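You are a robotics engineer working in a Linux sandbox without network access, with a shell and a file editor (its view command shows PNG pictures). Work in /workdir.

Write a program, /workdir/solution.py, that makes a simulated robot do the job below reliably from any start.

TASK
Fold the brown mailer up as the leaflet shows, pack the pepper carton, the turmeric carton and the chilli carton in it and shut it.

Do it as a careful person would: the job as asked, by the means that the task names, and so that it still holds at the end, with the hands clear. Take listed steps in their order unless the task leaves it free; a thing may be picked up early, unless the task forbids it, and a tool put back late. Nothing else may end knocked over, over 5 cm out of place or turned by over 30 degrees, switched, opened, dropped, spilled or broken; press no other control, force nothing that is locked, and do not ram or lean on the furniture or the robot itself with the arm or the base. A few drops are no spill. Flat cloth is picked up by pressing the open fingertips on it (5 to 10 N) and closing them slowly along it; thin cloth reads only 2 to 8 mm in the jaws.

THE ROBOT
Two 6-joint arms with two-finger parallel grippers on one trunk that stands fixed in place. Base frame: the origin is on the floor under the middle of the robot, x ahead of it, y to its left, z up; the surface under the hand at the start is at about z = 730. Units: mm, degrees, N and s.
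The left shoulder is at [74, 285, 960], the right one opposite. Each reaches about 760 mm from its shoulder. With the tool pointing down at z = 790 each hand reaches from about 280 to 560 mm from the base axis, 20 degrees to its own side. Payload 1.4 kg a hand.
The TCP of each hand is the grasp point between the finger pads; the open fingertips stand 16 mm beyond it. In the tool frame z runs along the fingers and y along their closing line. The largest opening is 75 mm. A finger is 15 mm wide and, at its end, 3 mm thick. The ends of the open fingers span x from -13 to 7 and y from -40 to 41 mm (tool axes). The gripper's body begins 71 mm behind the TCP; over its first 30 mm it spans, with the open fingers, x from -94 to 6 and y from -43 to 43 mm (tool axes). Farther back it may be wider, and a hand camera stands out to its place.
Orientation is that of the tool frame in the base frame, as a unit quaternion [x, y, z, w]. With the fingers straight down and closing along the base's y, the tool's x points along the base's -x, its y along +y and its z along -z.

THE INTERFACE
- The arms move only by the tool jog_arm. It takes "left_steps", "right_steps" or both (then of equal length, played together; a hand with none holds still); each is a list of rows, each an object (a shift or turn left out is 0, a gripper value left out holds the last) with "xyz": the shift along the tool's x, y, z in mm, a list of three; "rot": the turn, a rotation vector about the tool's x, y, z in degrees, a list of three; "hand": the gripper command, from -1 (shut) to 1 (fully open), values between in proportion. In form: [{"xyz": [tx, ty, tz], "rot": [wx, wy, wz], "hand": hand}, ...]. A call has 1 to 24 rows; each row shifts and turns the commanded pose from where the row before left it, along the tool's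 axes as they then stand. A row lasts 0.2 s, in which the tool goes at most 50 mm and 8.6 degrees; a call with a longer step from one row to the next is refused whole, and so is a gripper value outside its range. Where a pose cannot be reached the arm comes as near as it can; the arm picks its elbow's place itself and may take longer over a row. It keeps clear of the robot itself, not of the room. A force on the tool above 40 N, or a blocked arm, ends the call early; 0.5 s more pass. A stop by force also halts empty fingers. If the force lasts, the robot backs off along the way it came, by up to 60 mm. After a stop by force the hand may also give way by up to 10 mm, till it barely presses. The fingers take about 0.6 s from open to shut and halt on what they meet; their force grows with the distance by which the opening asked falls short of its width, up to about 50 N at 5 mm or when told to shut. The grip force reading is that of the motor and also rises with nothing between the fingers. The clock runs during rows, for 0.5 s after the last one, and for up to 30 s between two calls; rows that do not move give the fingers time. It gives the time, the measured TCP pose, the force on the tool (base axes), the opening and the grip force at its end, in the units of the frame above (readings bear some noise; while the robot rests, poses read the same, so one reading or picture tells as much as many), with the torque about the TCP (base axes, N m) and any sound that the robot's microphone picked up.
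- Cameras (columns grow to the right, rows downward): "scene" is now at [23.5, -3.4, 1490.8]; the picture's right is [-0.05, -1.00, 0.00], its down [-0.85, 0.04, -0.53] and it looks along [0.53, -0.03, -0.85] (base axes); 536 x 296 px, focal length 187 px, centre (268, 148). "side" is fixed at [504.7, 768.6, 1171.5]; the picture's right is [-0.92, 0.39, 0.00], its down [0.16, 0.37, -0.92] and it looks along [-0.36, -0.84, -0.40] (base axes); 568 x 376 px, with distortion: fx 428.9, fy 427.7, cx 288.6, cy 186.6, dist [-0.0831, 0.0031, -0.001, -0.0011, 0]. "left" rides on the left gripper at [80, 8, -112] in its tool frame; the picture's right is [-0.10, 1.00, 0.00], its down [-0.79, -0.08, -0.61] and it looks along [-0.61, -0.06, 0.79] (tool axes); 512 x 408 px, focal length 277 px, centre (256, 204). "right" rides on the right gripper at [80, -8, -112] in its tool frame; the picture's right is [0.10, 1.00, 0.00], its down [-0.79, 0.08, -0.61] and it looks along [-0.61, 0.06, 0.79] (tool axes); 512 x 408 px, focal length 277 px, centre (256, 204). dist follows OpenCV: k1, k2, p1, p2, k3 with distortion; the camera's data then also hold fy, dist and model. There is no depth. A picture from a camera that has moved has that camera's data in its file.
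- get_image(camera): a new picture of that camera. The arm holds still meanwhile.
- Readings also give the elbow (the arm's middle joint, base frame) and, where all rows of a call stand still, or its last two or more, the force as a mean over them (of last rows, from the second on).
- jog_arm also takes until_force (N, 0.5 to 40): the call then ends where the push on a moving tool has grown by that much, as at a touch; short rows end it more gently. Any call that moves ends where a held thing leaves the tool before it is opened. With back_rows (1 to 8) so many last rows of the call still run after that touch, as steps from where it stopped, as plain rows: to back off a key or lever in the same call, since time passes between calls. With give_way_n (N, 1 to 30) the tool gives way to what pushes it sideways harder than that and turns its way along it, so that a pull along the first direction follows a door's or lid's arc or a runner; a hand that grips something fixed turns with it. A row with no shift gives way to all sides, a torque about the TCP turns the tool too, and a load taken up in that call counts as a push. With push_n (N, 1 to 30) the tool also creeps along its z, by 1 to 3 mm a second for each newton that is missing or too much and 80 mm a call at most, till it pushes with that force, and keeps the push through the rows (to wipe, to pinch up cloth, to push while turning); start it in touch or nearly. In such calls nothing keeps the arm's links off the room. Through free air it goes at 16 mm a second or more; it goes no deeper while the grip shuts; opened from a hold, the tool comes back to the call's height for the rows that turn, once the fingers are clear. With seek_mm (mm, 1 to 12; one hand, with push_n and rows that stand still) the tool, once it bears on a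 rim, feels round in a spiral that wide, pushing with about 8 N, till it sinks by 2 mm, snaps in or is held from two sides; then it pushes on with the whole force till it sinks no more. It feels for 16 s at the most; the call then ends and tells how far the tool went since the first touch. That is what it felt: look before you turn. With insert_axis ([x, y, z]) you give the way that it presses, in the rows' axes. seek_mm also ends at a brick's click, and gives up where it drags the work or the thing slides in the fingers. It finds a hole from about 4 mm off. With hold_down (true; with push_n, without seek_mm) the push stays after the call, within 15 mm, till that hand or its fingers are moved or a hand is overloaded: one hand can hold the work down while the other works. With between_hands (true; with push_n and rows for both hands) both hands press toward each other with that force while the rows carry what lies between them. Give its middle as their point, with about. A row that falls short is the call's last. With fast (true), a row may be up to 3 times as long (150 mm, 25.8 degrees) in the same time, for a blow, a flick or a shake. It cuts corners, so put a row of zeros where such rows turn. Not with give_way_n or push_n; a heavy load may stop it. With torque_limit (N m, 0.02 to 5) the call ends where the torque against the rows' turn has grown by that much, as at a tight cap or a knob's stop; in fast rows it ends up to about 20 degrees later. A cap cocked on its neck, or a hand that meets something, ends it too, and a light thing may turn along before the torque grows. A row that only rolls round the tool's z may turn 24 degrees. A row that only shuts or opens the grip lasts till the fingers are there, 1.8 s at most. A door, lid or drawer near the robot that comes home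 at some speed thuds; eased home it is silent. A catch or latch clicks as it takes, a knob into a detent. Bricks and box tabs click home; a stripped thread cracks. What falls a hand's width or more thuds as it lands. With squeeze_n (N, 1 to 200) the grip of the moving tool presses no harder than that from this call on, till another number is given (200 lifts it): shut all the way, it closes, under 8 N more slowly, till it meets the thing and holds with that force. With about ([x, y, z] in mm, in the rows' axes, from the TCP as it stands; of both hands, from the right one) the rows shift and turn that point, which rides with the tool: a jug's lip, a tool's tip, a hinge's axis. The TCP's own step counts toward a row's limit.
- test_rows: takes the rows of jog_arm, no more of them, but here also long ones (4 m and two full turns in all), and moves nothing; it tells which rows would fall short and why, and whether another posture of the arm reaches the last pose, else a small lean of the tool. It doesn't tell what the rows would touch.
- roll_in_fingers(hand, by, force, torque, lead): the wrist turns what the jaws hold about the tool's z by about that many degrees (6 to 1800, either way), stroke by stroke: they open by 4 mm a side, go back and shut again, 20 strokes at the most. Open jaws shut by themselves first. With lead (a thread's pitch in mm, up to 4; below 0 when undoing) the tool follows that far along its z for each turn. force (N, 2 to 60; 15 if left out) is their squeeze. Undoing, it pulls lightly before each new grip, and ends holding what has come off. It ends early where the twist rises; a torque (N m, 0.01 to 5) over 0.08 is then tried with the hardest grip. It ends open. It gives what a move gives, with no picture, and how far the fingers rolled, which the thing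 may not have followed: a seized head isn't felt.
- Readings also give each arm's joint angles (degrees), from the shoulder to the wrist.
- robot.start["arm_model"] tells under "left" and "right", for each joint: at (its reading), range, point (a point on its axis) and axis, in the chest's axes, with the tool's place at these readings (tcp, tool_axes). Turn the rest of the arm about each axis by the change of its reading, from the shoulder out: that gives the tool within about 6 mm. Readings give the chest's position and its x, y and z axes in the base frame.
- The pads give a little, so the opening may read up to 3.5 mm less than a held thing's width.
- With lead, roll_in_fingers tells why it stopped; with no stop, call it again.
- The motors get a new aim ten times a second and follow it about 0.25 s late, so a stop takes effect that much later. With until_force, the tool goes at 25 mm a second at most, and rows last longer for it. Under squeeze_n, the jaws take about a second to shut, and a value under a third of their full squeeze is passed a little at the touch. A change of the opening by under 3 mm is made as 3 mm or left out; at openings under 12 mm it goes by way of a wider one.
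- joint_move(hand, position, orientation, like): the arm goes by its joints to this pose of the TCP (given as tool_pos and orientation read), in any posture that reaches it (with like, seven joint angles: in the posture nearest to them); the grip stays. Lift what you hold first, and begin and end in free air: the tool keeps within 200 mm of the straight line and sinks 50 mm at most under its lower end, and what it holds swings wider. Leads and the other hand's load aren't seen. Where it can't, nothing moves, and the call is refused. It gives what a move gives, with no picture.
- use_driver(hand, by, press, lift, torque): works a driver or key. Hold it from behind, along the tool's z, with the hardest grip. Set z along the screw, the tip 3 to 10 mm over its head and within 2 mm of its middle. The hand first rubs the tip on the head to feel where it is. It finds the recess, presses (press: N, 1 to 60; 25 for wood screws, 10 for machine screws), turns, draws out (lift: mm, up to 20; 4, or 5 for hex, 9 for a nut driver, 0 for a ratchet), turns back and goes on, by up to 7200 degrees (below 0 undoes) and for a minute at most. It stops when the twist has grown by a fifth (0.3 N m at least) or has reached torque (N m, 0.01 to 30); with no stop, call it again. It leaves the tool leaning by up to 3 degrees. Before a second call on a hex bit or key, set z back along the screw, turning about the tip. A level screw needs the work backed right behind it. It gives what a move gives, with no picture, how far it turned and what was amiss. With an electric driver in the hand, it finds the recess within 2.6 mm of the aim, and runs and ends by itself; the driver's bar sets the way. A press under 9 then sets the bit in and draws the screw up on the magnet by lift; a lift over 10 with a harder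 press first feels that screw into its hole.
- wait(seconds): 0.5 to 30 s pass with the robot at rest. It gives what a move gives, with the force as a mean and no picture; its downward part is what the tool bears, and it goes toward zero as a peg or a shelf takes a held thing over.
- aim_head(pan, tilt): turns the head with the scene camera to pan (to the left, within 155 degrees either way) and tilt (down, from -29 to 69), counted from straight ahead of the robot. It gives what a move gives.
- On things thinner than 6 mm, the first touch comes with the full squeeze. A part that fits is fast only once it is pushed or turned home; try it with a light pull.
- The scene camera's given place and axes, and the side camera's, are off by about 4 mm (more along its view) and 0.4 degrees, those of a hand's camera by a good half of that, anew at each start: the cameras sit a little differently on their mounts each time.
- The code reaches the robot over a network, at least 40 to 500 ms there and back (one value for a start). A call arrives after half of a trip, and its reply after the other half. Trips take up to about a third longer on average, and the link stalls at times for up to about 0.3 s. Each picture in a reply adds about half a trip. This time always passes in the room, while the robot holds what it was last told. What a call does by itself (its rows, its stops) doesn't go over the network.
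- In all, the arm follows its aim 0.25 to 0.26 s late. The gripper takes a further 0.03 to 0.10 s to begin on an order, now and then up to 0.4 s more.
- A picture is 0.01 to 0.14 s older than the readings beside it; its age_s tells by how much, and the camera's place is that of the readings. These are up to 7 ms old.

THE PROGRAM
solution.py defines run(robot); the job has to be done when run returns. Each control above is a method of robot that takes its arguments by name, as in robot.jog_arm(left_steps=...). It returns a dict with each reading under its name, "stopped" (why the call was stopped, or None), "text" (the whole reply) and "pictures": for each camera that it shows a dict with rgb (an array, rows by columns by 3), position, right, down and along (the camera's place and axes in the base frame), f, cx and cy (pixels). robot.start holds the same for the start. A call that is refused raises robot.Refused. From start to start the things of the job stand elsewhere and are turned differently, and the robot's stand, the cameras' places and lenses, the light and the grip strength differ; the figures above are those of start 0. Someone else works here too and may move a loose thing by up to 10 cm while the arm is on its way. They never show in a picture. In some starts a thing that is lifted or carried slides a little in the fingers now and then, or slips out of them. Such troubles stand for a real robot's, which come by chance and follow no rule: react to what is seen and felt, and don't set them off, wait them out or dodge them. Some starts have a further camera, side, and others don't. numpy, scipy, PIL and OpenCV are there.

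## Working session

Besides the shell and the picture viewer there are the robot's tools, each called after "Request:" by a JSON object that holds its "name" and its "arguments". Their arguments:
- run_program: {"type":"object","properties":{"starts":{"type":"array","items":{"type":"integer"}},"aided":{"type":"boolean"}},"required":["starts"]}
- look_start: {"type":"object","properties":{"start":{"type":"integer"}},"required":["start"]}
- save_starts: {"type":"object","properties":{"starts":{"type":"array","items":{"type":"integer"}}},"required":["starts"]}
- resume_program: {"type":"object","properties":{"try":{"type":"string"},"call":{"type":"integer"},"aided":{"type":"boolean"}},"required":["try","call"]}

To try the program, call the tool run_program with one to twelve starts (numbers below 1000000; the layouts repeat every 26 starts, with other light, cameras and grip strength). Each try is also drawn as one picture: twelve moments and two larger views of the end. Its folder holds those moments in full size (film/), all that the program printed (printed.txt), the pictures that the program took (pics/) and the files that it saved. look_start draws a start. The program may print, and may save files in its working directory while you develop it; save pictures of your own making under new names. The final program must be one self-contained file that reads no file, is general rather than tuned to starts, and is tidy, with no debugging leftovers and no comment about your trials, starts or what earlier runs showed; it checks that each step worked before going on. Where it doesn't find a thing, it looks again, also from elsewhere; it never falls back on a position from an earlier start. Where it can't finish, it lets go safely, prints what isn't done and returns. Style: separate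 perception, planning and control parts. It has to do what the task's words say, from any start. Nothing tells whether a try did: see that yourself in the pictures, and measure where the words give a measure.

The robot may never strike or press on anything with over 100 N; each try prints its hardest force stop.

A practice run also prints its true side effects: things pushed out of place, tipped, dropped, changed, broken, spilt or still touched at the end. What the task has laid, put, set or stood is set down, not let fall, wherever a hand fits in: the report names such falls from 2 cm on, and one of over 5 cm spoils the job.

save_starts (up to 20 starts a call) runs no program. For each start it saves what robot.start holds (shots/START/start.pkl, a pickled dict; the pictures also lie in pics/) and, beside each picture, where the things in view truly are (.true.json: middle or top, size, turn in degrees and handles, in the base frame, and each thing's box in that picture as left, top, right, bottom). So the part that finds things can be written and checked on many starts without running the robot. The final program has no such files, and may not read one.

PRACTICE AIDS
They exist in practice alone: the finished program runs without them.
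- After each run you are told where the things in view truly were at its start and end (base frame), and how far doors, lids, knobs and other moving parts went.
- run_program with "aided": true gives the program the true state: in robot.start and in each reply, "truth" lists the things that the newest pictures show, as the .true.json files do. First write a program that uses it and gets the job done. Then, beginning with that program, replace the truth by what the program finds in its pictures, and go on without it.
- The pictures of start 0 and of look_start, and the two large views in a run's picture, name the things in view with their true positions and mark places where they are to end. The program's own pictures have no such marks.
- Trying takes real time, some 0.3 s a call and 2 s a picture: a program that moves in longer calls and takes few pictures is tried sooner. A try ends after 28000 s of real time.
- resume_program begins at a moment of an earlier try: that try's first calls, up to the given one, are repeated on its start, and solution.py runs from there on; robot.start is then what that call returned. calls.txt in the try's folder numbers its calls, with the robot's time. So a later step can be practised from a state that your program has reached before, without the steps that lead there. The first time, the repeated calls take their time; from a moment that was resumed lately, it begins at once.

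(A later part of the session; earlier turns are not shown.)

```bash
cd /workdir; cat src/arms.py src/world.py src/route.py src/stage.py
```

```text
RIGHT, LEFT = 1, -1
TIP = np.array([0.0, 0.0, 16.0])


class Trouble(Exception):
    """A step that cannot be carried on as planned."""


@dataclass
class Aim:
    """Where a point of the hand shall be, how the hand is turned and opened, and how hard it pushes there."""
    point: np.ndarray
    R: np.ndarray
    tip: np.ndarray = field(default_factory=TIP.copy)
    force: np.ndarray = field(default_factory=lambda: np.zeros(3))
    opening: float = 0.0

    def pose(self):
        return pose(self.R, self.point - self.R @ self.tip)

    def moved(self, shift):
        return replace(self, point=self.point + shift, force=np.zeros(3))

    def towards(self, goal, t):
        mix = lambda a, b: a + (b - a) * t
        return Aim(mix(self.point, goal.point), self.R @ from_rotvec(t * rotvec(self.R.T @ goal.R)),
                   mix(self.tip, goal.tip), mix(self.force, goal.force), mix(self.opening, goal.opening))


class Arm:
    """One arm: its geometry as calibrated, and what it was last told."""
    STIFFNESS = np.array([280.0, 280.0, 280.0, 22.0, 20.0, 15.0])

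    def __init__(self, side, start):
        self.side = side
        self.name = 'right' if side == RIGHT else 'left'
        self.kin = Kinematics(start['arm_model'][self.name], np.array(start['chest position']))
        self.shape = ArmShape(self.kin, side)
        self.mount, self.offsets = np.eye(4), np.zeros(6)
        self.read(start)
        self.sent_opening = self.width
        self.forget()

    def read(self, reply):
        n = self.name
        self.reading = pose(Rot.from_quat(reply[n + '_orientation']).as_matrix(), reply[n + '_tool_pos'])
        self.width = reply[n + '_gripper_width']
        self.force = np.array(reply.get(n + '_mean force', reply[n + '_contact_force']))

    def forget(self):
        """Take the measured pose for the commanded one."""
        self.command = self.reading.copy()
        self.rest_at(self.joints(), self.sent_opening)

    def rest_at(self, q, opening):
        T = self.pose_at(q)
        self.aim = Aim(apply(T, TIP), T[:3, :3], opening=opening)

    def joints(self):
        return self.kin.ik(self.reading)

    def pose_at(self, q):
        return self.mount @ self.kin.fk(q + self.offsets)

    def where(self, tip=None):
        """Where a point of the hand is by the readings."""
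        return apply(self.pose_at(self.joints()), self.aim.tip if tip is None else tip)

    def solve(self, aim):
        """The joint command for an aim, its push included, or None out of reach."""
        q = self.kin.ik(inv(self.mount) @ aim.pose())
        if q is None:
            return None
        if aim.force.any():
            q = q + np.degrees(self.kin.torques(q, apply(inv(self.mount), aim.point), aim.force) / self.STIFFNESS)
        return q - self.offsets

    def margin(self, aim):
        return self.kin.margin(self.solve(aim))

    def solids(self, q, opening):
        return self.shape.solids(q + self.offsets, opening, self.mount)


class Driver:
    """Turns aims and joint paths into the robot's rows."""
    ROWS, ROW_MM, ROW_DEG = 24, 48.0, 8.3

    def __init__(self, robot):
        self.robot = robot
        self.arms = {side: Arm(side, robot.start) for side in (RIGHT, LEFT)}

    def note(self, reply):
        for arm in self.arms.values():
            arm.read(reply)
        self.reply = reply

    def move(self, ways, speed=60.0, rest=0):
        """Each hand goes through its aims on straight lines; the hands pass aims of the same number together."""
        ways = {s: w if isinstance(w, list) else [w] for s, w in ways.items()}
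        count = max(map(len, ways.values()))
        ways = {s: [self.arms[s].aim] + w + w[-1:] * (count - len(w)) for s, w in ways.items()}
        paths = {s: [] for s in ways}
        for k in range(count):
            rows = max(self.rows_between(w[k], w[k + 1], speed) for w in ways.values())
            for s, w in ways.items():
                for t in np.arange(1, rows + 1) / rows:
                    aim = w[k].towards(w[k + 1], t)
                    q = self.arms[s].solve(aim)
                    if self.arms[s].kin.margin(q) < 0:
                        raise Trouble(f'the {self.arms[s].name} hand does not reach {aim.point.round()}')
                    paths[s].append((q, aim.opening))
        self.play(paths, rest)
        for s, w in ways.items():
            self.arms[s].aim = w[-1]

    @staticmethod
    def rows_between(a, b, speed):
        way = np.linalg.norm(b.point - a.point) + np.linalg.norm(b.force - a.force) + abs(b.opening - a.opening) / 3
        return max(1, int(np.ceil(max(way / (0.2 * speed), np.linalg.norm(rotvec(a.R.T @ b.R)) / 6.0) - 1e-6)))

    def play(self, paths, rest=0):
        """Runs lists of (joint angles, opening), one entry a row or more where the step is too long."""
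        count = max(map(len, paths.values())) + rest
        paths = {s: p + p[-1:] * (count - len(p)) for s, p in paths.items()}
        rows = {s: [] for s in paths}
        for k in range(count):
            poses = {s: self.arms[s].kin.fk(p[k][0]) for s, p in paths.items()}
            steps = {s: inv(self.arms[s].command) @ T for s, T in poses.items()}
            parts = 1 + int(max(max(np.linalg.norm(D[:3, 3]) / self.ROW_MM, np.linalg.norm(rotvec(D[:3, :3])) / self.ROW_DEG)
                                for D in steps.values()))
            for s, D in steps.items():
                rows[s] += self.split(self.arms[s], D, parts, paths[s][k][1], paths[s][-1][1])
                self.arms[s].command = poses[s]
        total = len(next(iter(rows.values())))
        size = int(np.ceil(total / np.ceil(total / self.ROWS)))
        for k in range(0, total, size):
            self.note(self.robot.jog_arm(**{self.arms[s].name + '_steps': r[k:k + size] for s, r in rows.items()}))
            if self.reply['stopped']:
                for s in rows:
                    self.arms[s].sent_opening = self.arms[s].width
                    self.arms[s].forget()
                raise Trouble(self.reply['stopped'])

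    @staticmethod
    def split(arm, D, parts, opening, last_opening):
        turn = rotvec(D[:3, :3]) / parts
        rows = [{'xyz': (from_rotvec(turn * k).T @ D[:3, 3] / parts).round(4).tolist(), 'rot': turn.round(5).tolist()}
                for k in range(parts)]
        change = abs(opening - arm.sent_opening)
        if change >= 3 or (change > 0.5 and opening == last_opening):
            rows[0]['hand'] = float(np.clip(opening / 37.5 - 1, -1, 1))
            arm.sent_opening = opening
        return rows

    def wait(self, seconds):
        self.note(self.robot.wait(seconds=seconds))


def panel_points(step=9.0):
    """Points spread over each panel and along its rim."""
    out = {}
    for name, (_, _, _, outline) in PANELS.items():
        rim = [a + (b - a) * t for a, b in zip(outline, np.roll(outline, -1, 0))
               for t in np.arange(0, 1, step / max(step, np.linalg.norm(b - a)))]
        lo, hi = outline.min(0), outline.max(0)
        contour = outline[:, :2].astype(np.float32)
        grid = [(u, v, 0.0) for u in np.arange(lo[0], hi[0], 1.6 * step) for v in np.arange(lo[1], hi[1], 1.6 * step)
                if cv2.pointPolygonTest(contour, (float(u), float(v)), True) > 4]
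        out[name] = np.array(rim + grid)
    return out


PANEL_POINTS = panel_points()
LOWEST = 'the lowest corner of the fingertips'
CARTON = np.array([40.0, 62.0, 17.0])


class World:
    """What is known of the things on the board."""

    def __init__(self):
        self.board_z = 740.0
        self.mailer = None
        self.angles = {name: 0.0 for name in PANELS if name != 'base'}
        self.cartons = {}

    def obstacles(self, angles=None, but=()):
        """Points on all that stands above the board, with some creases at other angles and some panels left out."""
        points = [np.zeros((0, 3))]
        if self.mailer is not None:
            frames = panel_frames({**self.angles, **(angles or {})})
            points += [apply(self.mailer @ frames[name], p) for name, p in PANEL_POINTS.items() if name not in but]
        top = np.array([(u, v, 0.5) for u in (-0.5, 0, 0.5) for v in (-0.5, -0.17, 0.17, 0.5)]) * CARTON
        points += [apply(T, top) for T in self.cartons.values()]
        points = np.concatenate(points)
        return points[points[:, 2] > self.board_z + 4]


class Hand:
    """Aims of one hand, given in a frame and written for the right hand: the left one's are mirrored in u."""

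    def __init__(self, frame, side, lean=(0, 0), camera=-45.0, tip=TIP, opening=0.0):
        self.frame, self.side = frame, side
        self.usual = dict(lean=lean, camera=camera, tip=tip, opening=opening)

    def __call__(self, u, v, z, force=(0, 0, 0), **changes):
        style = {**self.usual, **changes}
        (lean_u, lean_v), s = style['lean'], self.side
        camera = style['camera'] if s == RIGHT else 180 - style['camera']
        R = from_rotvec([-lean_v, s * lean_u, 0]) @ rot(Z, camera) @ np.diag([1.0, -1.0, -1.0])
        if style['tip'] is LOWEST:
            tip = TIP + np.clip(-8 * R[2], -1, 1) * [7, 3 + style['opening'] / 2, 0]
        else:
            tip = np.array(style['tip'], float) * [1, s, 1]
        F = self.frame[:3, :3]
        return Aim(apply(self.frame, [s * u, v, z]), F @ R, tip, F @ (np.array(force, float) * [s, 1, 1]), float(style['opening']))

    def local(self, point):
        return apply(inv(self.frame), point) * [self.side, 1, 1]


class Router:
    """Finds ways through free air, past the things on the board and the other arm."""
    ROOM = 14.0

    def __init__(self, arms, world):
        self.arms, self.world = arms, world

    def clearance(self, solids, things, other):
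        points, radii = solids.beads()
        gaps = [(PLATFORM.distances(points) - radii).min() - 6, (points[:, 2] - radii).min() - self.world.board_z]
        if len(things):
            gaps.append(solids.distances(things).min())
        if other is not None:
            gaps.append((other.distances(points) - radii).min() - 6)
        return min(gaps)

    def steps(self, arm, stations):
        """Joint angles and openings along straight lines in joint space, a row apart."""
        path = []
        for (q0, w0), (q1, w1) in zip(stations, stations[1:]):
            poses = [arm.kin.fk(q0 + (q1 - q0) * t) for t in np.linspace(0, 1, 5)]
            D = [inv(a) @ b for a, b in zip(poses, poses[1:])]
            rows = max(max(np.linalg.norm(d[:3, 3]) / 36, np.linalg.norm(rotvec(d[:3, :3])) / 8.0) for d in D) * 4
            rows = max(1, int(np.ceil(max(rows, np.abs(q1 - q0).max() / 12, abs(w1 - w0) / 25))))
            path += [(q0 + (q1 - q0) * t, w0 + (w1 - w0) * t) for t in np.arange(1, rows + 1) / rows]
        return path

    def candidates(self, arm, goal):
        start = arm.aim.moved(np.zeros(3))
        for height in (0, 45, 80, 125, 175, 235):
            for aside in (0, 70, 150):
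                vias = []
                for aim in (start, goal):
                    lift = max(0.0, self.world.board_z + height - aim.point[2])
                    vias.append([aim.moved(lift * Z), aim.moved(lift * Z - arm.side * aside * Y)][:2 if aside else 1])
                stations = [(arm.solve(a), a.opening) for a in [start] + vias[0] + vias[1][::-1] + [goal]]
                stations = stations[:1] + [s for s in stations[1:-1] if arm.kin.margin(s[0]) > 1] + stations[-1:]
                stations = [s for k, s in enumerate(stations) if k == 0 or np.abs(s[0] - stations[k - 1][0]).max() > 0.01 or s[1] != stations[k - 1][1]]
                yield self.steps(arm, stations) or stations

    def way(self, side, goal, other_aim):
        """The shortest free path of one arm to an aim, and how far its clearance falls short."""
        arm, mate = self.arms[side], self.arms[-side]
        if arm.margin(goal) < 0:
            raise Trouble(f'the {arm.name} hand does not reach {goal.point.round()}')
        things, other = self.world.obstacles(), mate.solids(mate.solve(other_aim), other_aim.opening)
        gap = lambda q, w: self.clearance(arm.solids(q, w), things, other)
        first = (arm.solve(arm.aim.moved(np.zeros(3))), arm.aim.opening)
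        ends = [(q, gap(q, w)) for q, w in (first, (arm.solve(goal), goal.opening))]
        needed = lambda q: min([self.ROOM] + [g - 1 + 0.5 * np.abs(q - end).max() for end, g in ends])
        best = None
        for path in sorted(self.candidates(arm, goal), key=len):
            short = 0.0
            for (q0, w0), (q1, w1) in zip([first] + path, path):
                short = max([short] + [needed(q) - gap(q, max(w0, w1)) for q in ((q0 + q1) / 2, q1)])
                if best and short >= best[1]:
                    break
            if best is None or short < best[1]:
                best = (path, short)
            if short <= 0:
                break
        return best

    def together(self, paths):
        """Whether both arms keep apart when they run their paths at once."""
        at = lambda s, k: self.arms[s].solids(*paths[s][min(k, len(paths[s]) - 1)])
        gaps = []
        for k in range(max(map(len, paths.values()))):
            points, radii = at(LEFT, k).beads()
            gaps.append((at(RIGHT, k).distances(points) - radii).min())
        return min(gaps) > min(30.0, gaps[0] - 1, gaps[-1] - 1)

    def plan(self, goals):
        """A list of moves, each with the paths of one arm or both."""
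        if len(goals) == 1:
            (side, goal), = goals.items()
            options = [{side: self.way(side, goal, self.arms[-side].aim)}]
        else:
            options = []
            for s in goals:
                options.append({s: self.way(s, goals[s], self.arms[-s].aim), -s: self.way(-s, goals[-s], goals[s])})
                if max(short for _, short in options[-1].values()) <= 0:
                    break
        worst = lambda option: max(short for _, short in option.values())
        option = min(options, key=worst)
        if worst(option) > self.ROOM - 4:
            raise Trouble(f'no free way ({worst(option):.0f} mm short)')
        paths = {s: path for s, (path, _) in option.items()}
        return [paths] if len(paths) == 2 and self.together(paths) else [{s: p} for s, p in paths.items()]


@dataclass
class Key:
    """An aim of the working hand, and the crease angles to expect when it is there."""
    aim: Aim
    angles: dict = field(default_factory=dict)


def climb(score, start, steps, rounds=3):
    """Pattern search for the highest score."""
    best, value, steps = np.array(start, float), score(start), np.array(steps, float)
    for _ in range(rounds):
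        better = True
        while better:
            better = False
            for move in np.concatenate([np.diag(steps), -np.diag(steps)]):
                if move.any() and (trial := score(best + move)) > value + 0.05:
                    best, value, better = best + move, trial, True
        steps /= 2
    return best, value


class Stager:
    """Picks how the hands lean and turn, so that they keep clear of the mailer, the robot and each other."""
    AMPLE = 18.0
    TIPS = 6

    def __init__(self, arms, world):
        self.arms, self.world = arms, world

    def room(self, side, aim, points, radii=0.0, free=0):
        """The least clearance of an arm at an aim; the first `free` solids of its fingers may touch the points."""
        arm = self.arms[side]
        q = arm.solve(replace(aim, force=np.zeros(3)))
        margin = arm.kin.margin(q)
        if margin < -20:
            return margin
        solids = arm.solids(q, aim.opening)
        beads, sizes = solids.beads()
        floor = (beads[:, 2] - sizes)[solids.owner >= self.TIPS].min() - self.world.board_z + 4
        gaps = [1.5 * margin, floor, (PLATFORM.distances(beads) - sizes).min() - 8]
        if len(points):
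            each = (solids.distances(points) - radii).min(1)
            each[:self.TIPS] += 5
            gaps.append(each[free:].min())
        return min(gaps)

    def swept(self, side, keys):
        """Points and radii that cover a working hand and the mailer during a stroke."""
        arm, angles, parts = self.arms[side], {}, []
        for key in keys:
            angles.update(key.angles)
            beads, sizes = arm.solids(arm.solve(key.aim), key.aim.opening).beads()
            points = self.world.obstacles(angles)
            parts += [np.column_stack([beads, sizes + 6]), np.column_stack([points, np.ones(len(points))])]
        cloud = np.concatenate(parts)
        _, first = np.unique((cloud / 8).round(), axis=0, return_index=True)
        return cloud[first, :3], cloud[first, 3]

    def holder(self, side, keys, spot, reach):
        """A hand, with its place, that presses the card down within `reach` of a spot while the other one works."""
        points, radii = self.swept(-side, keys)

        def hand(x):
            return Hand(self.world.mailer, side, x[2:4], x[4], LOWEST)

        def score(x):
            if (np.abs(x[:2] - np.array(spot)) > reach).any() or np.hypot(*x[2:4]) > 46:
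                return -999.0
            room = self.room(side, hand(x)(x[0], x[1], 1), points, radii)
            return min(room, self.AMPLE) + 0.05 * min(room, 40) - 0.04 * np.hypot(*x[2:4]) - 0.02 * np.abs(x[:2] - spot).sum()

        seeds = [np.array([*spot, *lean, camera]) for lean in ((10, -10), (35, -15), (38, 5), (15, -35), (25, 20))
                 for camera in range(-150, 61, 35)]
        seeds = sorted(seeds, key=score)[-3:]
        x, value = max((climb(score, seed, [8, 8, 8, 8, 16]) for seed in seeds), key=lambda found: found[1])
        if value < 2:
            raise Trouble('no room to hold the mailer down')
        self.chosen = x, value
        return hand(x), x[:2]
```

```bash
cd /workdir; cat src/x_dev.py src/x_ops.py src/x_steps.py src/x_run.py; cat tools/x.sh tools/mock.py
```

```text
import pickle
np.set_printoptions(suppress=True, precision=1, linewidth=160)
CAL = {LEFT: ([-0.13, 0.64, -0.32, 2.27, 0.74, -3.17], [0.35, -0.25, 0.13], [10.4, -2.19, 1.8]),
       RIGHT: ([-0.37, 2.29, -0.03, 1.31, -3.17, -2.6], [-0.01, -2.23, -0.36], [5.12, -7.22, -1.0])}
TRUE_NAMES = {'front wall': 'front', 'back wall': 'back', 'lid': 'lid', 'tuck flap': 'tuck', 'lid flap': 'tuck', 'tuck': 'tuck'}
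for _s in ('left', 'right'):
    for _a, _b in (('front ear', 'fear'), ('back ear', 'bear'), ('lid wing', 'wing'), ('outer wall', 'outer'), ('wall top', 'top'), ('inner wall', 'inner')):
        TRUE_NAMES[f'{_s} {_a}'] = _b + _s[0].upper()


class Spy:
    """Wraps the robot: logs calls and keeps the newest truth."""
    def __init__(self, robot):
        self.robot, self.start, self.Refused = robot, robot.start, robot.Refused
        self.things, self.log, self.last = {}, [], robot.start
        self.see(robot.start)

    def see(self, r):
        for t in r.get('truth') or []:
            self.things[t['name']] = t
        self.fresh = {t['name'] for t in r.get('truth') or []}

    def __getattr__(self, name):
        def call(**k):
            r = getattr(self.robot, name)(**k)
            self.see(r)
            if 'time' in r: self.last = r
            snd = [l for l in r['text'].split('\n') if 'sound' in l or 'heard' in l or 'microphone' in l]
            if snd: print('   SOUND', snd)
            self.log.append(dict(call=name, args=k, reply={a: b for a, b in r.items() if a != 'text'}))
            return r
        return call

    def angles(self):
        return {TRUE_NAMES.get(n[13:], n[13:]): t['now'] for n, t in self.things.items() if 'now' in t}

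    def mailer(self):
        t = self.things['brown mailer']
        return pose(rot(Z, t['yaw']), [t['centre'][0], t['centre'][1], 741.0])


class DevBase:
    def __init__(self, robot):
        self.spy = Spy(robot)
        self.mock = type(robot).__name__ == 'Mock'
        self.driver = Driver(self.spy)
        self.arms = self.driver.arms
        self.world = World()
        self.router = Router(self.arms, self.world)
        self.stager = Stager(self.arms, self.world)
        self.shown = {}
        for s, arm in self.arms.items():
            arm.offsets = np.array(CAL[s][0])
            arm.mount = pose(np.eye(3), arm.kin.base) @ pose(from_rotvec(CAL[s][1]), CAL[s][2]) @ pose(np.eye(3), -arm.kin.base)
            arm.forget()
        if self.mock:
            robot.attach(self)
        self.look(first=True)

    def look(self, first=False, cam=None):
        if self.mock and not first:
            return
        if cam:
            self.spy.get_image(camera=cam)
        self.world.mailer = self.spy.mailer()
        self.world.angles.update({n: a for n, a in self.spy.angles().items() if first or any(TRUE_NAMES.get(f[13:]) == n for f in self.spy.fresh)})
        for n, t in self.spy.things.items():
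            if n.endswith('carton'):
                self.world.cartons[n.split()[0]] = pose(rot(Z, t['yaw']), t['centre'])

    def shot(self, cam='side'):
        self.spy.get_image(camera=cam)

    def say(self, tag, hand=None):
        if self.mock:
            return self.spy.robot.mark(tag)
        ang = {n: a for n, a in self.spy.angles().items() if abs(a - self.shown.get(n, 0)) > 0.6}
        self.shown.update(ang)
        t = self.spy.things['brown mailer']
        s = f"#{len(self.spy.log)} {self.spy.last['time']:.0f}s {tag} M{t['centre'][0]:.0f},{t['centre'][1]:.0f},{t['yaw']:.0f}" + (f" tilt{t['tilt']}" if t['tilt'] else '')
        s += ' ' + ' '.join(f'{n}={a:.0f}' for n, a in ang.items())
        for h in ([] if hand is None else hand if isinstance(hand, list) else [hand]):
            arm = self.arms[h.side]
            s += f" |{arm.name[0]} {h.local(arm.where())} F{(h.frame[:3, :3].T @ arm.force * [h.side, 1, 1]).round(0)}"
        print(s)

    def save(self):
        pickle.dump({'log': self.spy.log, 'start': self.spy.start}, open('log.pkl', 'wb'))

    def reach(self, goals):
        for paths in self.router.plan(goals):
            self.driver.play(paths)
            for s in paths:
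                self.arms[s].aim = goals[s]

    def move(self, *a, **k):
        self.driver.move(*a, **k)


def polar(hand, hinge, out):
    """Aims about a level crease: radius, fold angle, a level push toward the crease and a rise."""
    hinge, out = np.array([*hinge, 0.0]), np.array([*out, 0.0])

    def at(radius, angle, push=0.0, lift=0.0, **style):
        ray = out * np.cos(np.radians(angle)) + Z * np.sin(np.radians(angle))
        return hand(*(hinge + radius * ray + lift * Z), force=-push * out, **style)
    return at


def flip_keys(at, radius, creases, depth=0.0):
    """A fingertip on the board pushes on a flap's edge and takes it up by friction."""
    return [Key(at(radius + 8, 0, lift=depth)), Key(at(radius - 11, 0, lift=depth))] + [
        Key(at(radius - 3, angle, push, depth * np.cos(np.radians(angle))), {c: angle / len(creases) for c in creases})
        for angle, push in ((0, 8), (12, 9), (24, 9), (36, 9), (50, 5))]


class Job(DevBase):
    def hand(self, side, **style):
        return Hand(self.world.mailer, side, **style)

    def stroke(self, side, keys, speed=60.0, rest=0, tag=None):
        if self.mock:
            for k, key in enumerate(keys):
                self.move({side: key.aim}, speed=speed)
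                self.world.angles.update(key.angles)
                self.spy.robot.t -= 0.9 * (k > 0)
                self.say(f'{tag}.{k}')
            return
        self.move({side: [key.aim for key in keys]}, speed=speed, rest=rest)
        for key in keys:
            self.world.angles.update(key.angles)
        self.say(tag, self.hand(side))

    def hold(self, side, keys, spot, reach, force=24.0):
        """One hand presses the card down while the other goes to the first of its keys."""
        hand, (u, v) = self.stager.holder(side, keys, spot, reach)
        print('   holder', *self.stager.chosen)
        press = hand(u, v, 1, force=(0, 0, -force))
        self.reach({side: press.moved(-20 * press.R[:, 2]), -side: keys[0].aim})
        self.move({side: [press.moved(-3 * press.R[:, 2]), press]}, speed=45)
        self.say('hold', hand)

    def withdraw(self, side, way=25):
        aim = self.arms[side].aim
        self.move({side: aim.moved(-way * aim.R[:, 2])}, speed=90)

    def touch(self, side, aim):
        """Sets a fingertip down on what is under an aim, and tells how far from there it came to rest."""
        self.move({side: [aim.moved(5 * Z), aim.moved(-9 * Z)]}, speed=40, rest=1)
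        self.say('touch', self.hand(side))
        return self.arms[side].where()[2] - aim.point[2]

    def drag(self, centre, yaw):
        M = self.world.mailer
        turn = wrap(yaw - np.degrees(np.arctan2(M[1, 0], M[0, 0])))
        shift = np.array([*centre, M[2, 3]]) - M[:3, 3]
        frames = [pose(rot(Z, turn * t) @ M[:3, :3], M[:3, 3] + shift * t) for t in np.linspace(0, 1.2, 7)]
        at = lambda F, s, z, **k: Hand(F, s, camera=-70, lean=(0, -6), tip=(7, 0, 16))(108, 0, z, **k)
        self.reach({s: at(M, s, 22) for s in self.arms})
        ways = {}
        for s in self.arms:
            ways[s] = [at(M, s, 3), at(M, s, 1, force=(0, 0, -8))]
            for F0, F1 in zip(frames, frames[1:]):
                aim = at(F1, s, 1, force=(0, 0, -8))
                ways[s].append(replace(aim, force=aim.force + 3 * unit(aim.point - at(F0, s, 1).point)))
        self.move(ways, speed=40, rest=2)
        self.say('dragged', [Hand(frames[-1], s) for s in self.arms])
        self.move({s: at(frames[-1], s, 25) for s in self.arms})
        self.world.mailer = pose(rot(Z, yaw), [*centre, 741])
        self.look()

    def front_test(self):
        hand = self.hand(LEFT, lean=(4, 8), camera=0, tip=(4, -3, 16))
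        at = polar(hand, (48, -46), (0, -1))
        hover = Key(at(60, 0, lift=18))
        fold = lambda a: Key(at(38, a, lean=(12, -8)), {'front': a})
        self.hold(RIGHT, [hover] + flip_keys(at, 52, ['front']) + [fold(a) for a in (70, 100, 130, 163)], (10, 20), (50, 5))
        depth = self.touch(LEFT, at(60, 0, lift=-1)) - 1
        keys = flip_keys(at, 52, ['front'], depth)
        self.stroke(LEFT, keys[:3], speed=30, tag='edge')
        self.stroke(LEFT, keys[3:5], speed=35, tag='flip')
        self.stroke(LEFT, keys[5:6], speed=35, tag='flip')
        if not self.mock and self.spy.angles()['front'] < 20:
            raise Trouble('no flip')
        low = dict(lean=(4, -25), tip=(4, -3, 16))
        self.stroke(LEFT, [Key(at(49, 26, 7, **low)), Key(at(46, 15, 3, **low))], speed=35, tag='under')
        self.stroke(LEFT, [Key(at(46, 8, **low)), Key(at(49, 0, lift=depth + 2, **low))], rest=1, tag='   back')
        for a in (38, 46, 54, 62):
            self.stroke(LEFT, [Key(at(48, 12, 6, **low)), Key(at(47, 26, 3, **low)), Key(at(46, a, **low))], rest=1, tag=f'fold {a}')
            self.stroke(LEFT, [Key(at(46, 25, **low)), Key(at(46, 8, **low)), Key(at(49, 0, lift=depth + 2, **low))], rest=1, tag='   back')
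        self.shot('right')
        self.stroke(LEFT, [Key(at(42, 35, **low))] + [fold(a) for a in (60, 80, 100, 120, 140, 152, 163)], rest=1, tag='over')
        self.shot('right')
        self.stroke(LEFT, [fold(a) for a in (140, 115, 90, 65)] + [Key(at(70, 60), {'front': 90})], speed=90, tag='free')
        self.withdraw(RIGHT, 60)
        self.shot('right'); self.shot('left'); self.shot('side')
        self.look()


STEPS = [('drag', lambda j: j.drag((392, 15), -90)), ('front', Job.front_test), ('end', None)]


def checkpoint(job, name):
    if not job.mock:
        state = dict(arms={s: (a.command, a.aim.__dict__, a.sent_opening, a.mount, a.offsets) for s, a in job.arms.items()}, world=job.world.__dict__,
                     things=job.spy.things, calls=job.before + len(job.spy.log), model=job.spy.start['arm_model'])
        pickle.dump(state, open(f'cp_{name}.pkl', 'wb'))
        print('== checkpoint', name, state['calls'])


def run(robot):
    state = pickle.loads(bytes.fromhex(RESUME)) if RESUME else None
    if state:
        robot.start.setdefault('arm_model', state['model'])
        robot.start['truth'] = list(state['things'].values())
    job = Job(robot)
    job.before = 0
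    if state:
        job.before = state['calls']
        job.world.__dict__.update(state['world'])
        for s, (command, aim, opening, mount, offsets) in state['arms'].items():
            a = job.arms[s]
            a.command, a.aim, a.sent_opening, a.mount, a.offsets = command, Aim(**aim), opening, mount, offsets
            if job.mock:
                robot.T[a.name], robot.w[a.name] = command, opening
    names = [n for n, _ in STEPS]
    try:
        for name, step in STEPS[names.index(FIRST) if FIRST else 0:names.index(LAST) + 1 if LAST else None]:
            checkpoint(job, name)
            if job.mock: print('==', name)
            step(job)
        checkpoint(job, names[names.index(LAST) + 1] if LAST and LAST != names[-1] else 'end')
    except Trouble as t:
        print('TROUBLE', t)
        job.say('trouble')
    job.shot()
    job.save()
#!/bin/bash
# x.sh FIRST LAST [run number to resume from]
cd /workdir
python3 - "$@" > /tmp/x_head.py <<'P'
import sys,glob,pickle
first,last=[a if a!='-' else '' for a in sys.argv[1:3]]
res=''
if len(sys.argv)>3:
    f=glob.glob(f'/workdir/runs/{int(sys.argv[3]):03d}_*/cp_{first}.pkl')[0]; res=open(f,'rb').read().hex()
    print('resume',f.split('/')[3],'call',pickle.load(open(f,'rb'))['calls'],file=sys.stderr)
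print(f'\nFIRST,LAST,RESUME={first!r},{last!r},{res!r}')
P
tools/mk.sh src/x_dev.py src/x_ops.py src/x_steps.py /tmp/x_head.py src/x_run.py
# kinematic mock: plays solution.py, reports clearances at each mark and draws them
import sys,os,copy,pickle,json,glob,time
sys.path.insert(0,'/workdir/tools')
import numpy as np, geo
from dev import tile
G={'__name__':'sol'}; exec(compile(open('/workdir/solution.py').read(),'solution.py','exec'),G); globals().update({k:v for k,v in G.items() if not k.startswith('__')})
NAMES=[f'f{i}' for i in range(6) for s in 'ab']+['body','motor','cam','rod','j5','l4','j4','fore']
class Mock:
    class Refused(Exception): pass
    def __init__(s,n=1):
        s.start=pickle.load(open(f'/workdir/shots/{n}/start.pkl','rb'))
        T={}
        for f in glob.glob(f'/workdir/shots/{n}/pics/*.true.json'):
            for t in json.load(open(f))['things']: T[t['name']]=t
        s.truth=s.start['truth']=list(T.values())
        s.T={h:pose(Rot.from_quat(s.start[h+'_orientation']).as_matrix(),s.start[h+'_tool_pos']) for h in ('left','right')}
        s.w={h:75 for h in s.T}; s.t=0; s.n=0; s.worst={}; s.ims=[]; s.tags=[]
    def attach(s,job): s.job=job
    def low(s,k,v,info):
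        if k not in s.worst or v<s.worst[k][0]: s.worst[k]=(v,info)
    def check(s):
        S={}
        for a in s.job.arms.values():
            q=a.kin.ik(s.T[a.name]); S[a.name]=so=a.solids(q,s.w[a.name]); p,r=so.beads()
            room=np.minimum(q-a.kin.limits[:,0],a.kin.limits[:,1]-q); room[2]-=20
            s.low(a.name[0]+'m',room.min(),f'j{room.argmin()+1}')
            s.low(a.name[0]+'plat',(PLATFORM.distances(p)-r).min(),'')
            s.low(a.name[0]+'floor',(p[:,2]-r)[so.owner>=10].min()-740,'')
        p,r=S['left'].beads(); d=S['right'].distances(p)-r; s.low('arms',d.min(),NAMES[d.min(1).argmin()]); s.S=S
    def mark(s,tag):
        s.check(); w=s.job.world; fr=panel_frames(w.angles); out=''
        for h,so in s.S.items():
            hits=[]
            for n,p in PANEL_POINTS.items():
                P=apply(w.mailer@fr[n],p); P=P[P[:,2]>745]
                if len(P):
                    d=so.distances(P).min(1)
                    if d.min()<7: hits.append(f'{n}:{NAMES[d.argmin()]}:{d.min():.0f}')
            if hits: out+=f' {h[0]}[{" ".join(hits)}]'
        lim={'m':8,'plat':20,'floor':12,'arms':22}
        bad=' '.join(f'{k}={v[0]:.0f}{v[1]}' for k,v in s.worst.items() if v[0]<lim[k if k=='arms' else k[1:]])
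        if out or bad or os.environ.get('ALL'): print(f'{s.n:3d} {s.t:4.0f}s {tag:14s}',out,'  !!'+bad if bad else ''); s.worst={}
        if any(tag.startswith(a) for a in sys.argv[1:]):
            hands={a.name:(a.pose_at(a.kin.ik(s.T[a.name])),s.w[a.name]) for a in s.job.arms.values()}
            for eye in json.loads(os.environ.get('EYES','[[60,-520,330],[520,160,300]]')):
                s.ims.append(geo.scene(w.mailer,w.angles,hands,eye,tag,620,size=(480,400)))
    def reply(s):
        s.n+=1
        r=dict(time=s.t,stopped=None,text='',truth=s.truth)
        for h in s.T:
            r[h+'_tool_pos']=s.T[h][:3,3].tolist(); r[h+'_orientation']=Rot.from_matrix(s.T[h][:3,:3]).as_quat().tolist()
            r[h+'_contact_force']=[0,0,4.]; r[h+'_gripper_width']=s.w[h]; r[h+'_grasp_force']=0
        return r
    def jog_arm(s,left_steps=None,right_steps=None,**k):
        S={h:v for h,v in (('left',left_steps),('right',right_steps)) if v}
        for i in range(len(next(iter(S.values())))):
            for h,v in S.items():
                assert np.linalg.norm(v[i]['xyz'])<=50 and np.linalg.norm(v[i]['rot'])<=8.6
                s.T[h]=s.T[h]@pose(from_rotvec(v[i].get('rot',[0,0,0])),v[i].get('xyz',[0,0,0]))
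                if 'hand' in v[i]: s.w[h]=(v[i]['hand']+1)*37.5
            s.t+=.2; s.check()
        s.t+=.9
        return s.reply()
    def joint_move(s,hand,position,orientation,**k):
        s.T[hand]=pose(Rot.from_quat(orientation).as_matrix(),position); s.t+=1.5; return s.reply()
    def wait(s,seconds): s.t+=seconds; return s.reply()
    def aim_head(s,**k): return s.reply()
    def get_image(s,camera): s.n+=1; return dict(stopped=None,text='',truth=s.truth,pictures={camera:None})
os.chdir('/tmp'); m=Mock(int(os.environ.get('START',1)))
try: G['run'](m)
finally:
    if m.ims: tile(m.ims,4,'m')
print('time',round(m.t))
```

```bash
cd /workdir; ls runs/015_start1 runs/015_start1/pics runs/015_start1/film runs/014_start1; cat runs/015_start1/printed.txt; cat runs/015_start1/calls.txt; cat runs/014_start1/printed.txt; cat tools/dev.py tools/geo.py tools/last.sh tools/up.py tools/mk.sh
```

```text
runs/014_start1:
calls.txt
cp_drag.pkl
cp_front.pkl
film
film.png
log.pkl
pics
printed.txt
solution.py

runs/015_start1:
calls.txt
cp_front.pkl
film
film.png
log.pkl
pics
printed.txt
solution.py

runs/015_start1/film:
00_0s.png
01_0s.png
02_6s.png
03_6s.png
04_15s.png
05_15s.png
06_21s.png
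07_21s.png
08_26s.png
09_26s.png
10_27s.png
11_27s.png

runs/015_start1/pics:
016_side.json
016_side.png
== checkpoint front 4
   holder [ 26.  24.  33.  20. -45.] 17.171195687842047
#3 19s hold M384,14,-87  |r [31.  26.2 -5.3] F[ 2.  5. 24.]
#4 21s touch M384,14,-87  |l [  48.2 -106.1   -1.1] F[-0. -1. 22.]
#5 23s edge M384,14,-87  |l [ 49.  -92.9   1.1] F[-3. -0.  2.]
#6 25s flip M384,14,-87  |l [ 41.8 -69.6  19.3] F[-1.  1. -1.]
#7 26s flip M384,14,-87  |l [ 40.  -61.3  27.6] F[-2.  0. -2.]
TROUBLE no flip
#7 26s trouble M384,14,-87 
1 2.7 s jog_arm
2 6.2 s jog_arm
3 9.4 s jog_arm
4 10.9 s jog_arm
5 14.7 s jog_arm
6 17.1 s jog_arm
7 18.9 s jog_arm
8 20.7 s jog_arm
9 23.4 s jog_arm
10 25.0 s jog_arm
11 26.2 s jog_arm
12 26.6 s get_image
== checkpoint drag 0
#3 9s dragged M388,15,-85  |r [105.9  11.1  -0.6] F[-1.  6. 10.] |l [109.3  -7.8   0.8] F[ 1. -6.  7.]
== checkpoint front 4
   holder [ 14.  33.  25.  16. -80.] 17.620262471562597
#7 19s hold M384,14,-87  |r [17.5 34.1 -3.2] F[ 3.  4. 18.]
#8 21s touch M384,14,-87  |l [  48.8 -105.8   -1.1] F[-1.  0. 24.]
#9 23s edge M384,14,-87  |l [ 50.  -93.2   1. ] F[ 2. -5.  0.]
#10 25s flip M384,14,-87 tilt2 front=12 back=2 |l [ 50.1 -91.   17.4] F[-1. -3. -4.]
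#11 26s flip M384,14,-87 front=-0 back=0 |l [ 47.9 -80.   28.5] F[-0.  1. -1.]
TROUBLE no flip
#11 26s trouble M384,14,-87 
import sys,pickle,glob; sys.path.insert(0,'/workdir/src')
from kin import *
np.set_printoptions(suppress=True,precision=2,linewidth=170)
def load(n):
    return pickle.load(open(glob.glob(f'/workdir/runs/{n:03d}_*/log.pkl')[0],'rb'))
def campose(p):
    R=np.column_stack([p['right'],p['down'],p['along']]); U,_,V=np.linalg.svd(R)
    return pose(U@V,p['position'])
def Kof(p): return np.array([[p['f'],0,p['cx']],[0,p.get('fy',p['f']),p['cy']],[0,0,1.]])
def truthM(tr):
    t=[t for t in tr if t['name']=='brown mailer'][0]
    return pose(rot(Z,t['yaw']),t['centre'])
def ortho(p,C,s=2.0,box=(-230,-130,230,270),z=0.8):
    # C: camera in mailer frame
    W=inv(C); H=Kof(p)@np.column_stack([W[:3,0],W[:3,1],W[:3,3]+z*W[:3,2]])
    A=np.array([[1/s,0,box[0]],[0,-1/s,box[3]],[0,0,1]])
    return cv2.warpPerspective(p['rgb'],H@A,(int((box[2]-box[0])*s),int((box[3]-box[1])*s)),flags=cv2.WARP_INVERSE_MAP|cv2.INTER_LINEAR)
def tile(ims,cols,out,sc=1):
    ims=[cv2.resize(i,None,fx=sc,fy=sc,interpolation=cv2.INTER_CUBIC if sc>1 else cv2.INTER_AREA) if sc!=1 else i for i in ims]
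    ims=[np.dstack([i]*3) if i.ndim==2 else i for i in ims]
    h=max(i.shape[0] for i in ims); w=max(i.shape[1] for i in ims)
    M=np.zeros(((len(ims)+cols-1)//cols*h,cols*w,3),np.uint8)
    for k,i in enumerate(ims): M[k//cols*h:k//cols*h+i.shape[0],k%cols*w:k%cols*w+i.shape[1]]=i
    cv2.imwrite('/workdir/v/'+out+'.png',M[...,::-1])
from dev import *
exec(open('/workdir/src/blank.py').read())
from scipy.spatial import ConvexHull, cKDTree
st=pickle.load(open('/workdir/shots/1/start.pkl','rb'))
KIN={h:Kinematics(st['arm_model'][h],np.array(st['chest position'])) for h in ('left','right')}
def tool(z,xh):
    z=unit(z); x=unit(np.asarray(xh,float)-z*(np.asarray(xh,float)@z)); return np.column_stack([x,np.cross(z,x),z])
def boxp(x,y,z): return np.array([[a,b,c] for a in x for b in y for c in z],float)
def cyl(a,b,r,n=10):
    a,b=np.array(a,float),np.array(b,float); d=unit(b-a); e=unit(np.cross(d,[.3,.5,.81])); f=np.cross(d,e)
    t=np.arange(n)*2*np.pi/n; ring=r*(np.outer(np.cos(t),e)+np.outer(np.sin(t),f)); return np.r_[a+ring,b+ring]
SEC=[(16,-5,7,2.0),(-12,-16,7,6),(-32,-38,7,14.5),(-51,-70,7,23),(-66,-80,7,23)]
def hand_parts(h,w):
    P={}
    for s in (-1,1):
        for i,(a,b) in enumerate(zip(SEC,SEC[1:])):
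            P[f'f{s}{i}']=np.r_[boxp(a[1:3],[s*w/2,s*(w/2+a[3])],[a[0]]),boxp(b[1:3],[s*w/2,s*(w/2+b[3])],[b[0]])]
    P['body']=boxp([-94,6],[-43,43],[-101,-66]); P['motor']=cyl([-44,0,-101],[-44,0,-195],30)
    c=np.array([80,8 if h=='left' else -8,-112]); P['cam']=c+boxp([-12,12],[-12,12],[-12,12]); P['rod']=cyl([-20,0,-125],c,4,5)
    return P
def arm_parts(h,T,w):
    k=KIN[h]; q=k.ik(T); P={n:apply(T,p) for n,p in hand_parts(h,w).items()}
    if q is None: return P
    fr=k.frames(q); pt=[apply(f,p) for f,p in zip(fr,k.points)]; ax=[f[:3,:3]@a for f,a in zip(fr,k.axes)]
    W=apply(T,k.wrist); o=unit(pt[4]-W)
    P['j5']=cyl(W+o*30,W+o*90,29); P['j4']=cyl(pt[3]-ax[3]*35,pt[3]+ax[3]*35,30); P['l4']=cyl(pt[3],W+o*55,22)
    P['fore']=cyl(pt[2]+(pt[3]-pt[2])*.1,pt[3],33); P['upper']=cyl(pt[1],pt[2],35)
    return P
def surf(p,step=4):
    H=ConvexHull(p,qhull_options='QJ'); out=[]
    for s in H.simplices:
        a,b,c=p[s]; n=int(max(np.linalg.norm(b-a),np.linalg.norm(c-a),np.linalg.norm(c-b))/step)+1
        i,j=np.mgrid[0:n+1,0:n+1].reshape(2,-1); m=i+j<=n
        out.append(a+np.outer(i[m]/n,b-a)+np.outer(j[m]/n,c-a))
    return np.concatenate(out)
def sdist(pts,p):
    E=ConvexHull(p,qhull_options='QJ').equations
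    return (pts@E[:,:3].T+E[:,3]).max(1)
PLAT=boxp([-200,162],[-430,430],[793,860])
def clearance(A,B,step=10):
    best=(1e9,None)
    S={n:surf(p,step) for n,p in A.items()}
    for m,q in B.items():
        E=ConvexHull(q,qhull_options='QJ').equations
        for n,pts in S.items():
            d=(pts@E[:,:3].T+E[:,3]).max(1).min()
            if d<best[0]: best=(round(d,1),n,m)
    return best
def card_parts(M,ang):
    fr=panel_frames(ang)
    return {n:apply(M@fr[n],np.r_[PANELS[n][3]+[0,0,.75],PANELS[n][3]-[0,0,.75]]) for n in PANELS}
def render(groups,eye,at,f=900,size=(640,520),txt=''):
    z=unit(np.array(at,float)-eye); x=unit(np.cross(z,Z+[0,1e-3,0])); y=np.cross(z,x); W=inv(pose(np.column_stack([x,y,z]),eye))
    im=np.full((size[1],size[0],3),235,np.uint8); zb=np.full((size[1],size[0]),0.0)
    gy,gx=np.mgrid[0:size[1],0:size[0]]
    for parts,col in groups:
        for n,p in parts.items():
            H=ConvexHull(p,qhull_options='QJ'); c=apply(W,p)
            if c[:,2].min()<20: continue
            uv=c[:,:2]/c[:,2:]*f+np.array(size)/2
            for s,e in zip(H.simplices,H.equations):
                if e[:3]@eye+e[3]<0: continue
                t=uv[s]; x0,y0=np.maximum(t.min(0).astype(int),0); x1,y1=np.minimum(t.max(0).astype(int)+2,size)
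                if x1<=x0 or y1<=y0: continue
                A=np.c_[t,np.ones(3)]
                if abs(np.linalg.det(A))<1e-3: continue
                B=np.linalg.inv(A); l=np.stack([gx[y0:y1,x0:x1],gy[y0:y1,x0:x1],np.ones((y1-y0,x1-x0))],-1)@B
                iz=l@(1/c[s,2]); m=(l.min(-1)>=-1e-3)&(iz>zb[y0:y1,x0:x1])
                zb[y0:y1,x0:x1][m]=iz[m]; im[y0:y1,x0:x1][m]=np.array(col)*(.62+.38*(e[:3]@unit([.3,-.5,.8])))*(0.85+0.15*((hash(n)%7)/6))
    cv2.putText(im,txt,(4,16),0,.5,(0,0,0),1)
    return im
def scene(M,ang,hands,eye=(250,-420,330),txt='',f=900,at=(0,10,60),size=(640,520)):
    G=[(card_parts(M,ang),(230,180,110))]
    for h,(T,w) in hands.items(): G.append((arm_parts(h,T,w),(90,130,220) if h=='left' else (220,90,90)))
    return render(G,apply(M,eye),apply(M,at),f,size,txt)
def report(M,ang,hands):
    A={h:arm_parts(h,T,w) for h,(T,w) in hands.items()}; s=''
    for h in A:
        q=KIN[h].ik(hands[h][0])
        s+=f"{h[0]} m{KIN[h].margin(q):.0f} q{None if q is None else q.round(0)} plat{clearance({n:p for n,p in A[h].items() if n!='upper'},{'p':PLAT},15)[:2]} card{clearance(A[h],card_parts(M,ang),3) if ang is not None else ''}\n"
    if len(A)==2: s+=f"  arms {clearance(A['left'],A['right'])}"
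    return s.replace('np.float64','')
def place(M,p,R,pt): return M@pose(R,np.asarray(p,float)-R@np.asarray(pt,float))
#!/bin/bash
# prints the last run's output and tiles its last n pictures
cd /workdir; date; d=$(ls -d runs/* | tail -1); echo $d; [ -n "$4" ] && cut -c1-220 $d/printed.txt | tail -$4; tail -1 $d/calls.txt; python3 tools/up.py v/a.png ${2:-1.2} ${3:-3} $(ls $d/pics/*.png | grep -v /000_ | tail -${1:-6})
import sys, cv2, numpy as np
# usage: up.py out scale file[:x0,y0,x1,y1] ... ; tiles
out=sys.argv[1]; sc=float(sys.argv[2]); cols=int(sys.argv[3])
ims=[]
for a in sys.argv[4:]:
    p=a.split(':'); im=cv2.imread(p[0])
    if len(p)>1:
        x0,y0,x1,y1=map(int,p[1].split(',')); im=im[y0:y1,x0:x1]
    ims.append(cv2.resize(im,None,fx=sc,fy=sc,interpolation=cv2.INTER_CUBIC if sc>1 else cv2.INTER_AREA))
h=max(i.shape[0] for i in ims); w=max(i.shape[1] for i in ims)
rows=(len(ims)+cols-1)//cols
M=np.zeros((rows*h,cols*w,3),np.uint8)
for k,i in enumerate(ims):
    M[k//cols*h:k//cols*h+i.shape[0],k%cols*w:k%cols*w+i.shape[1]]=i
cv2.imwrite(out,M)
#!/bin/bash
cd /workdir; cat src/kin.py src/blank.py src/solid.py src/arms.py src/world.py src/route.py src/stage.py "$@" > solution.py; python3 -c "import ast;ast.parse(open('/workdir/solution.py').read())"; date
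```

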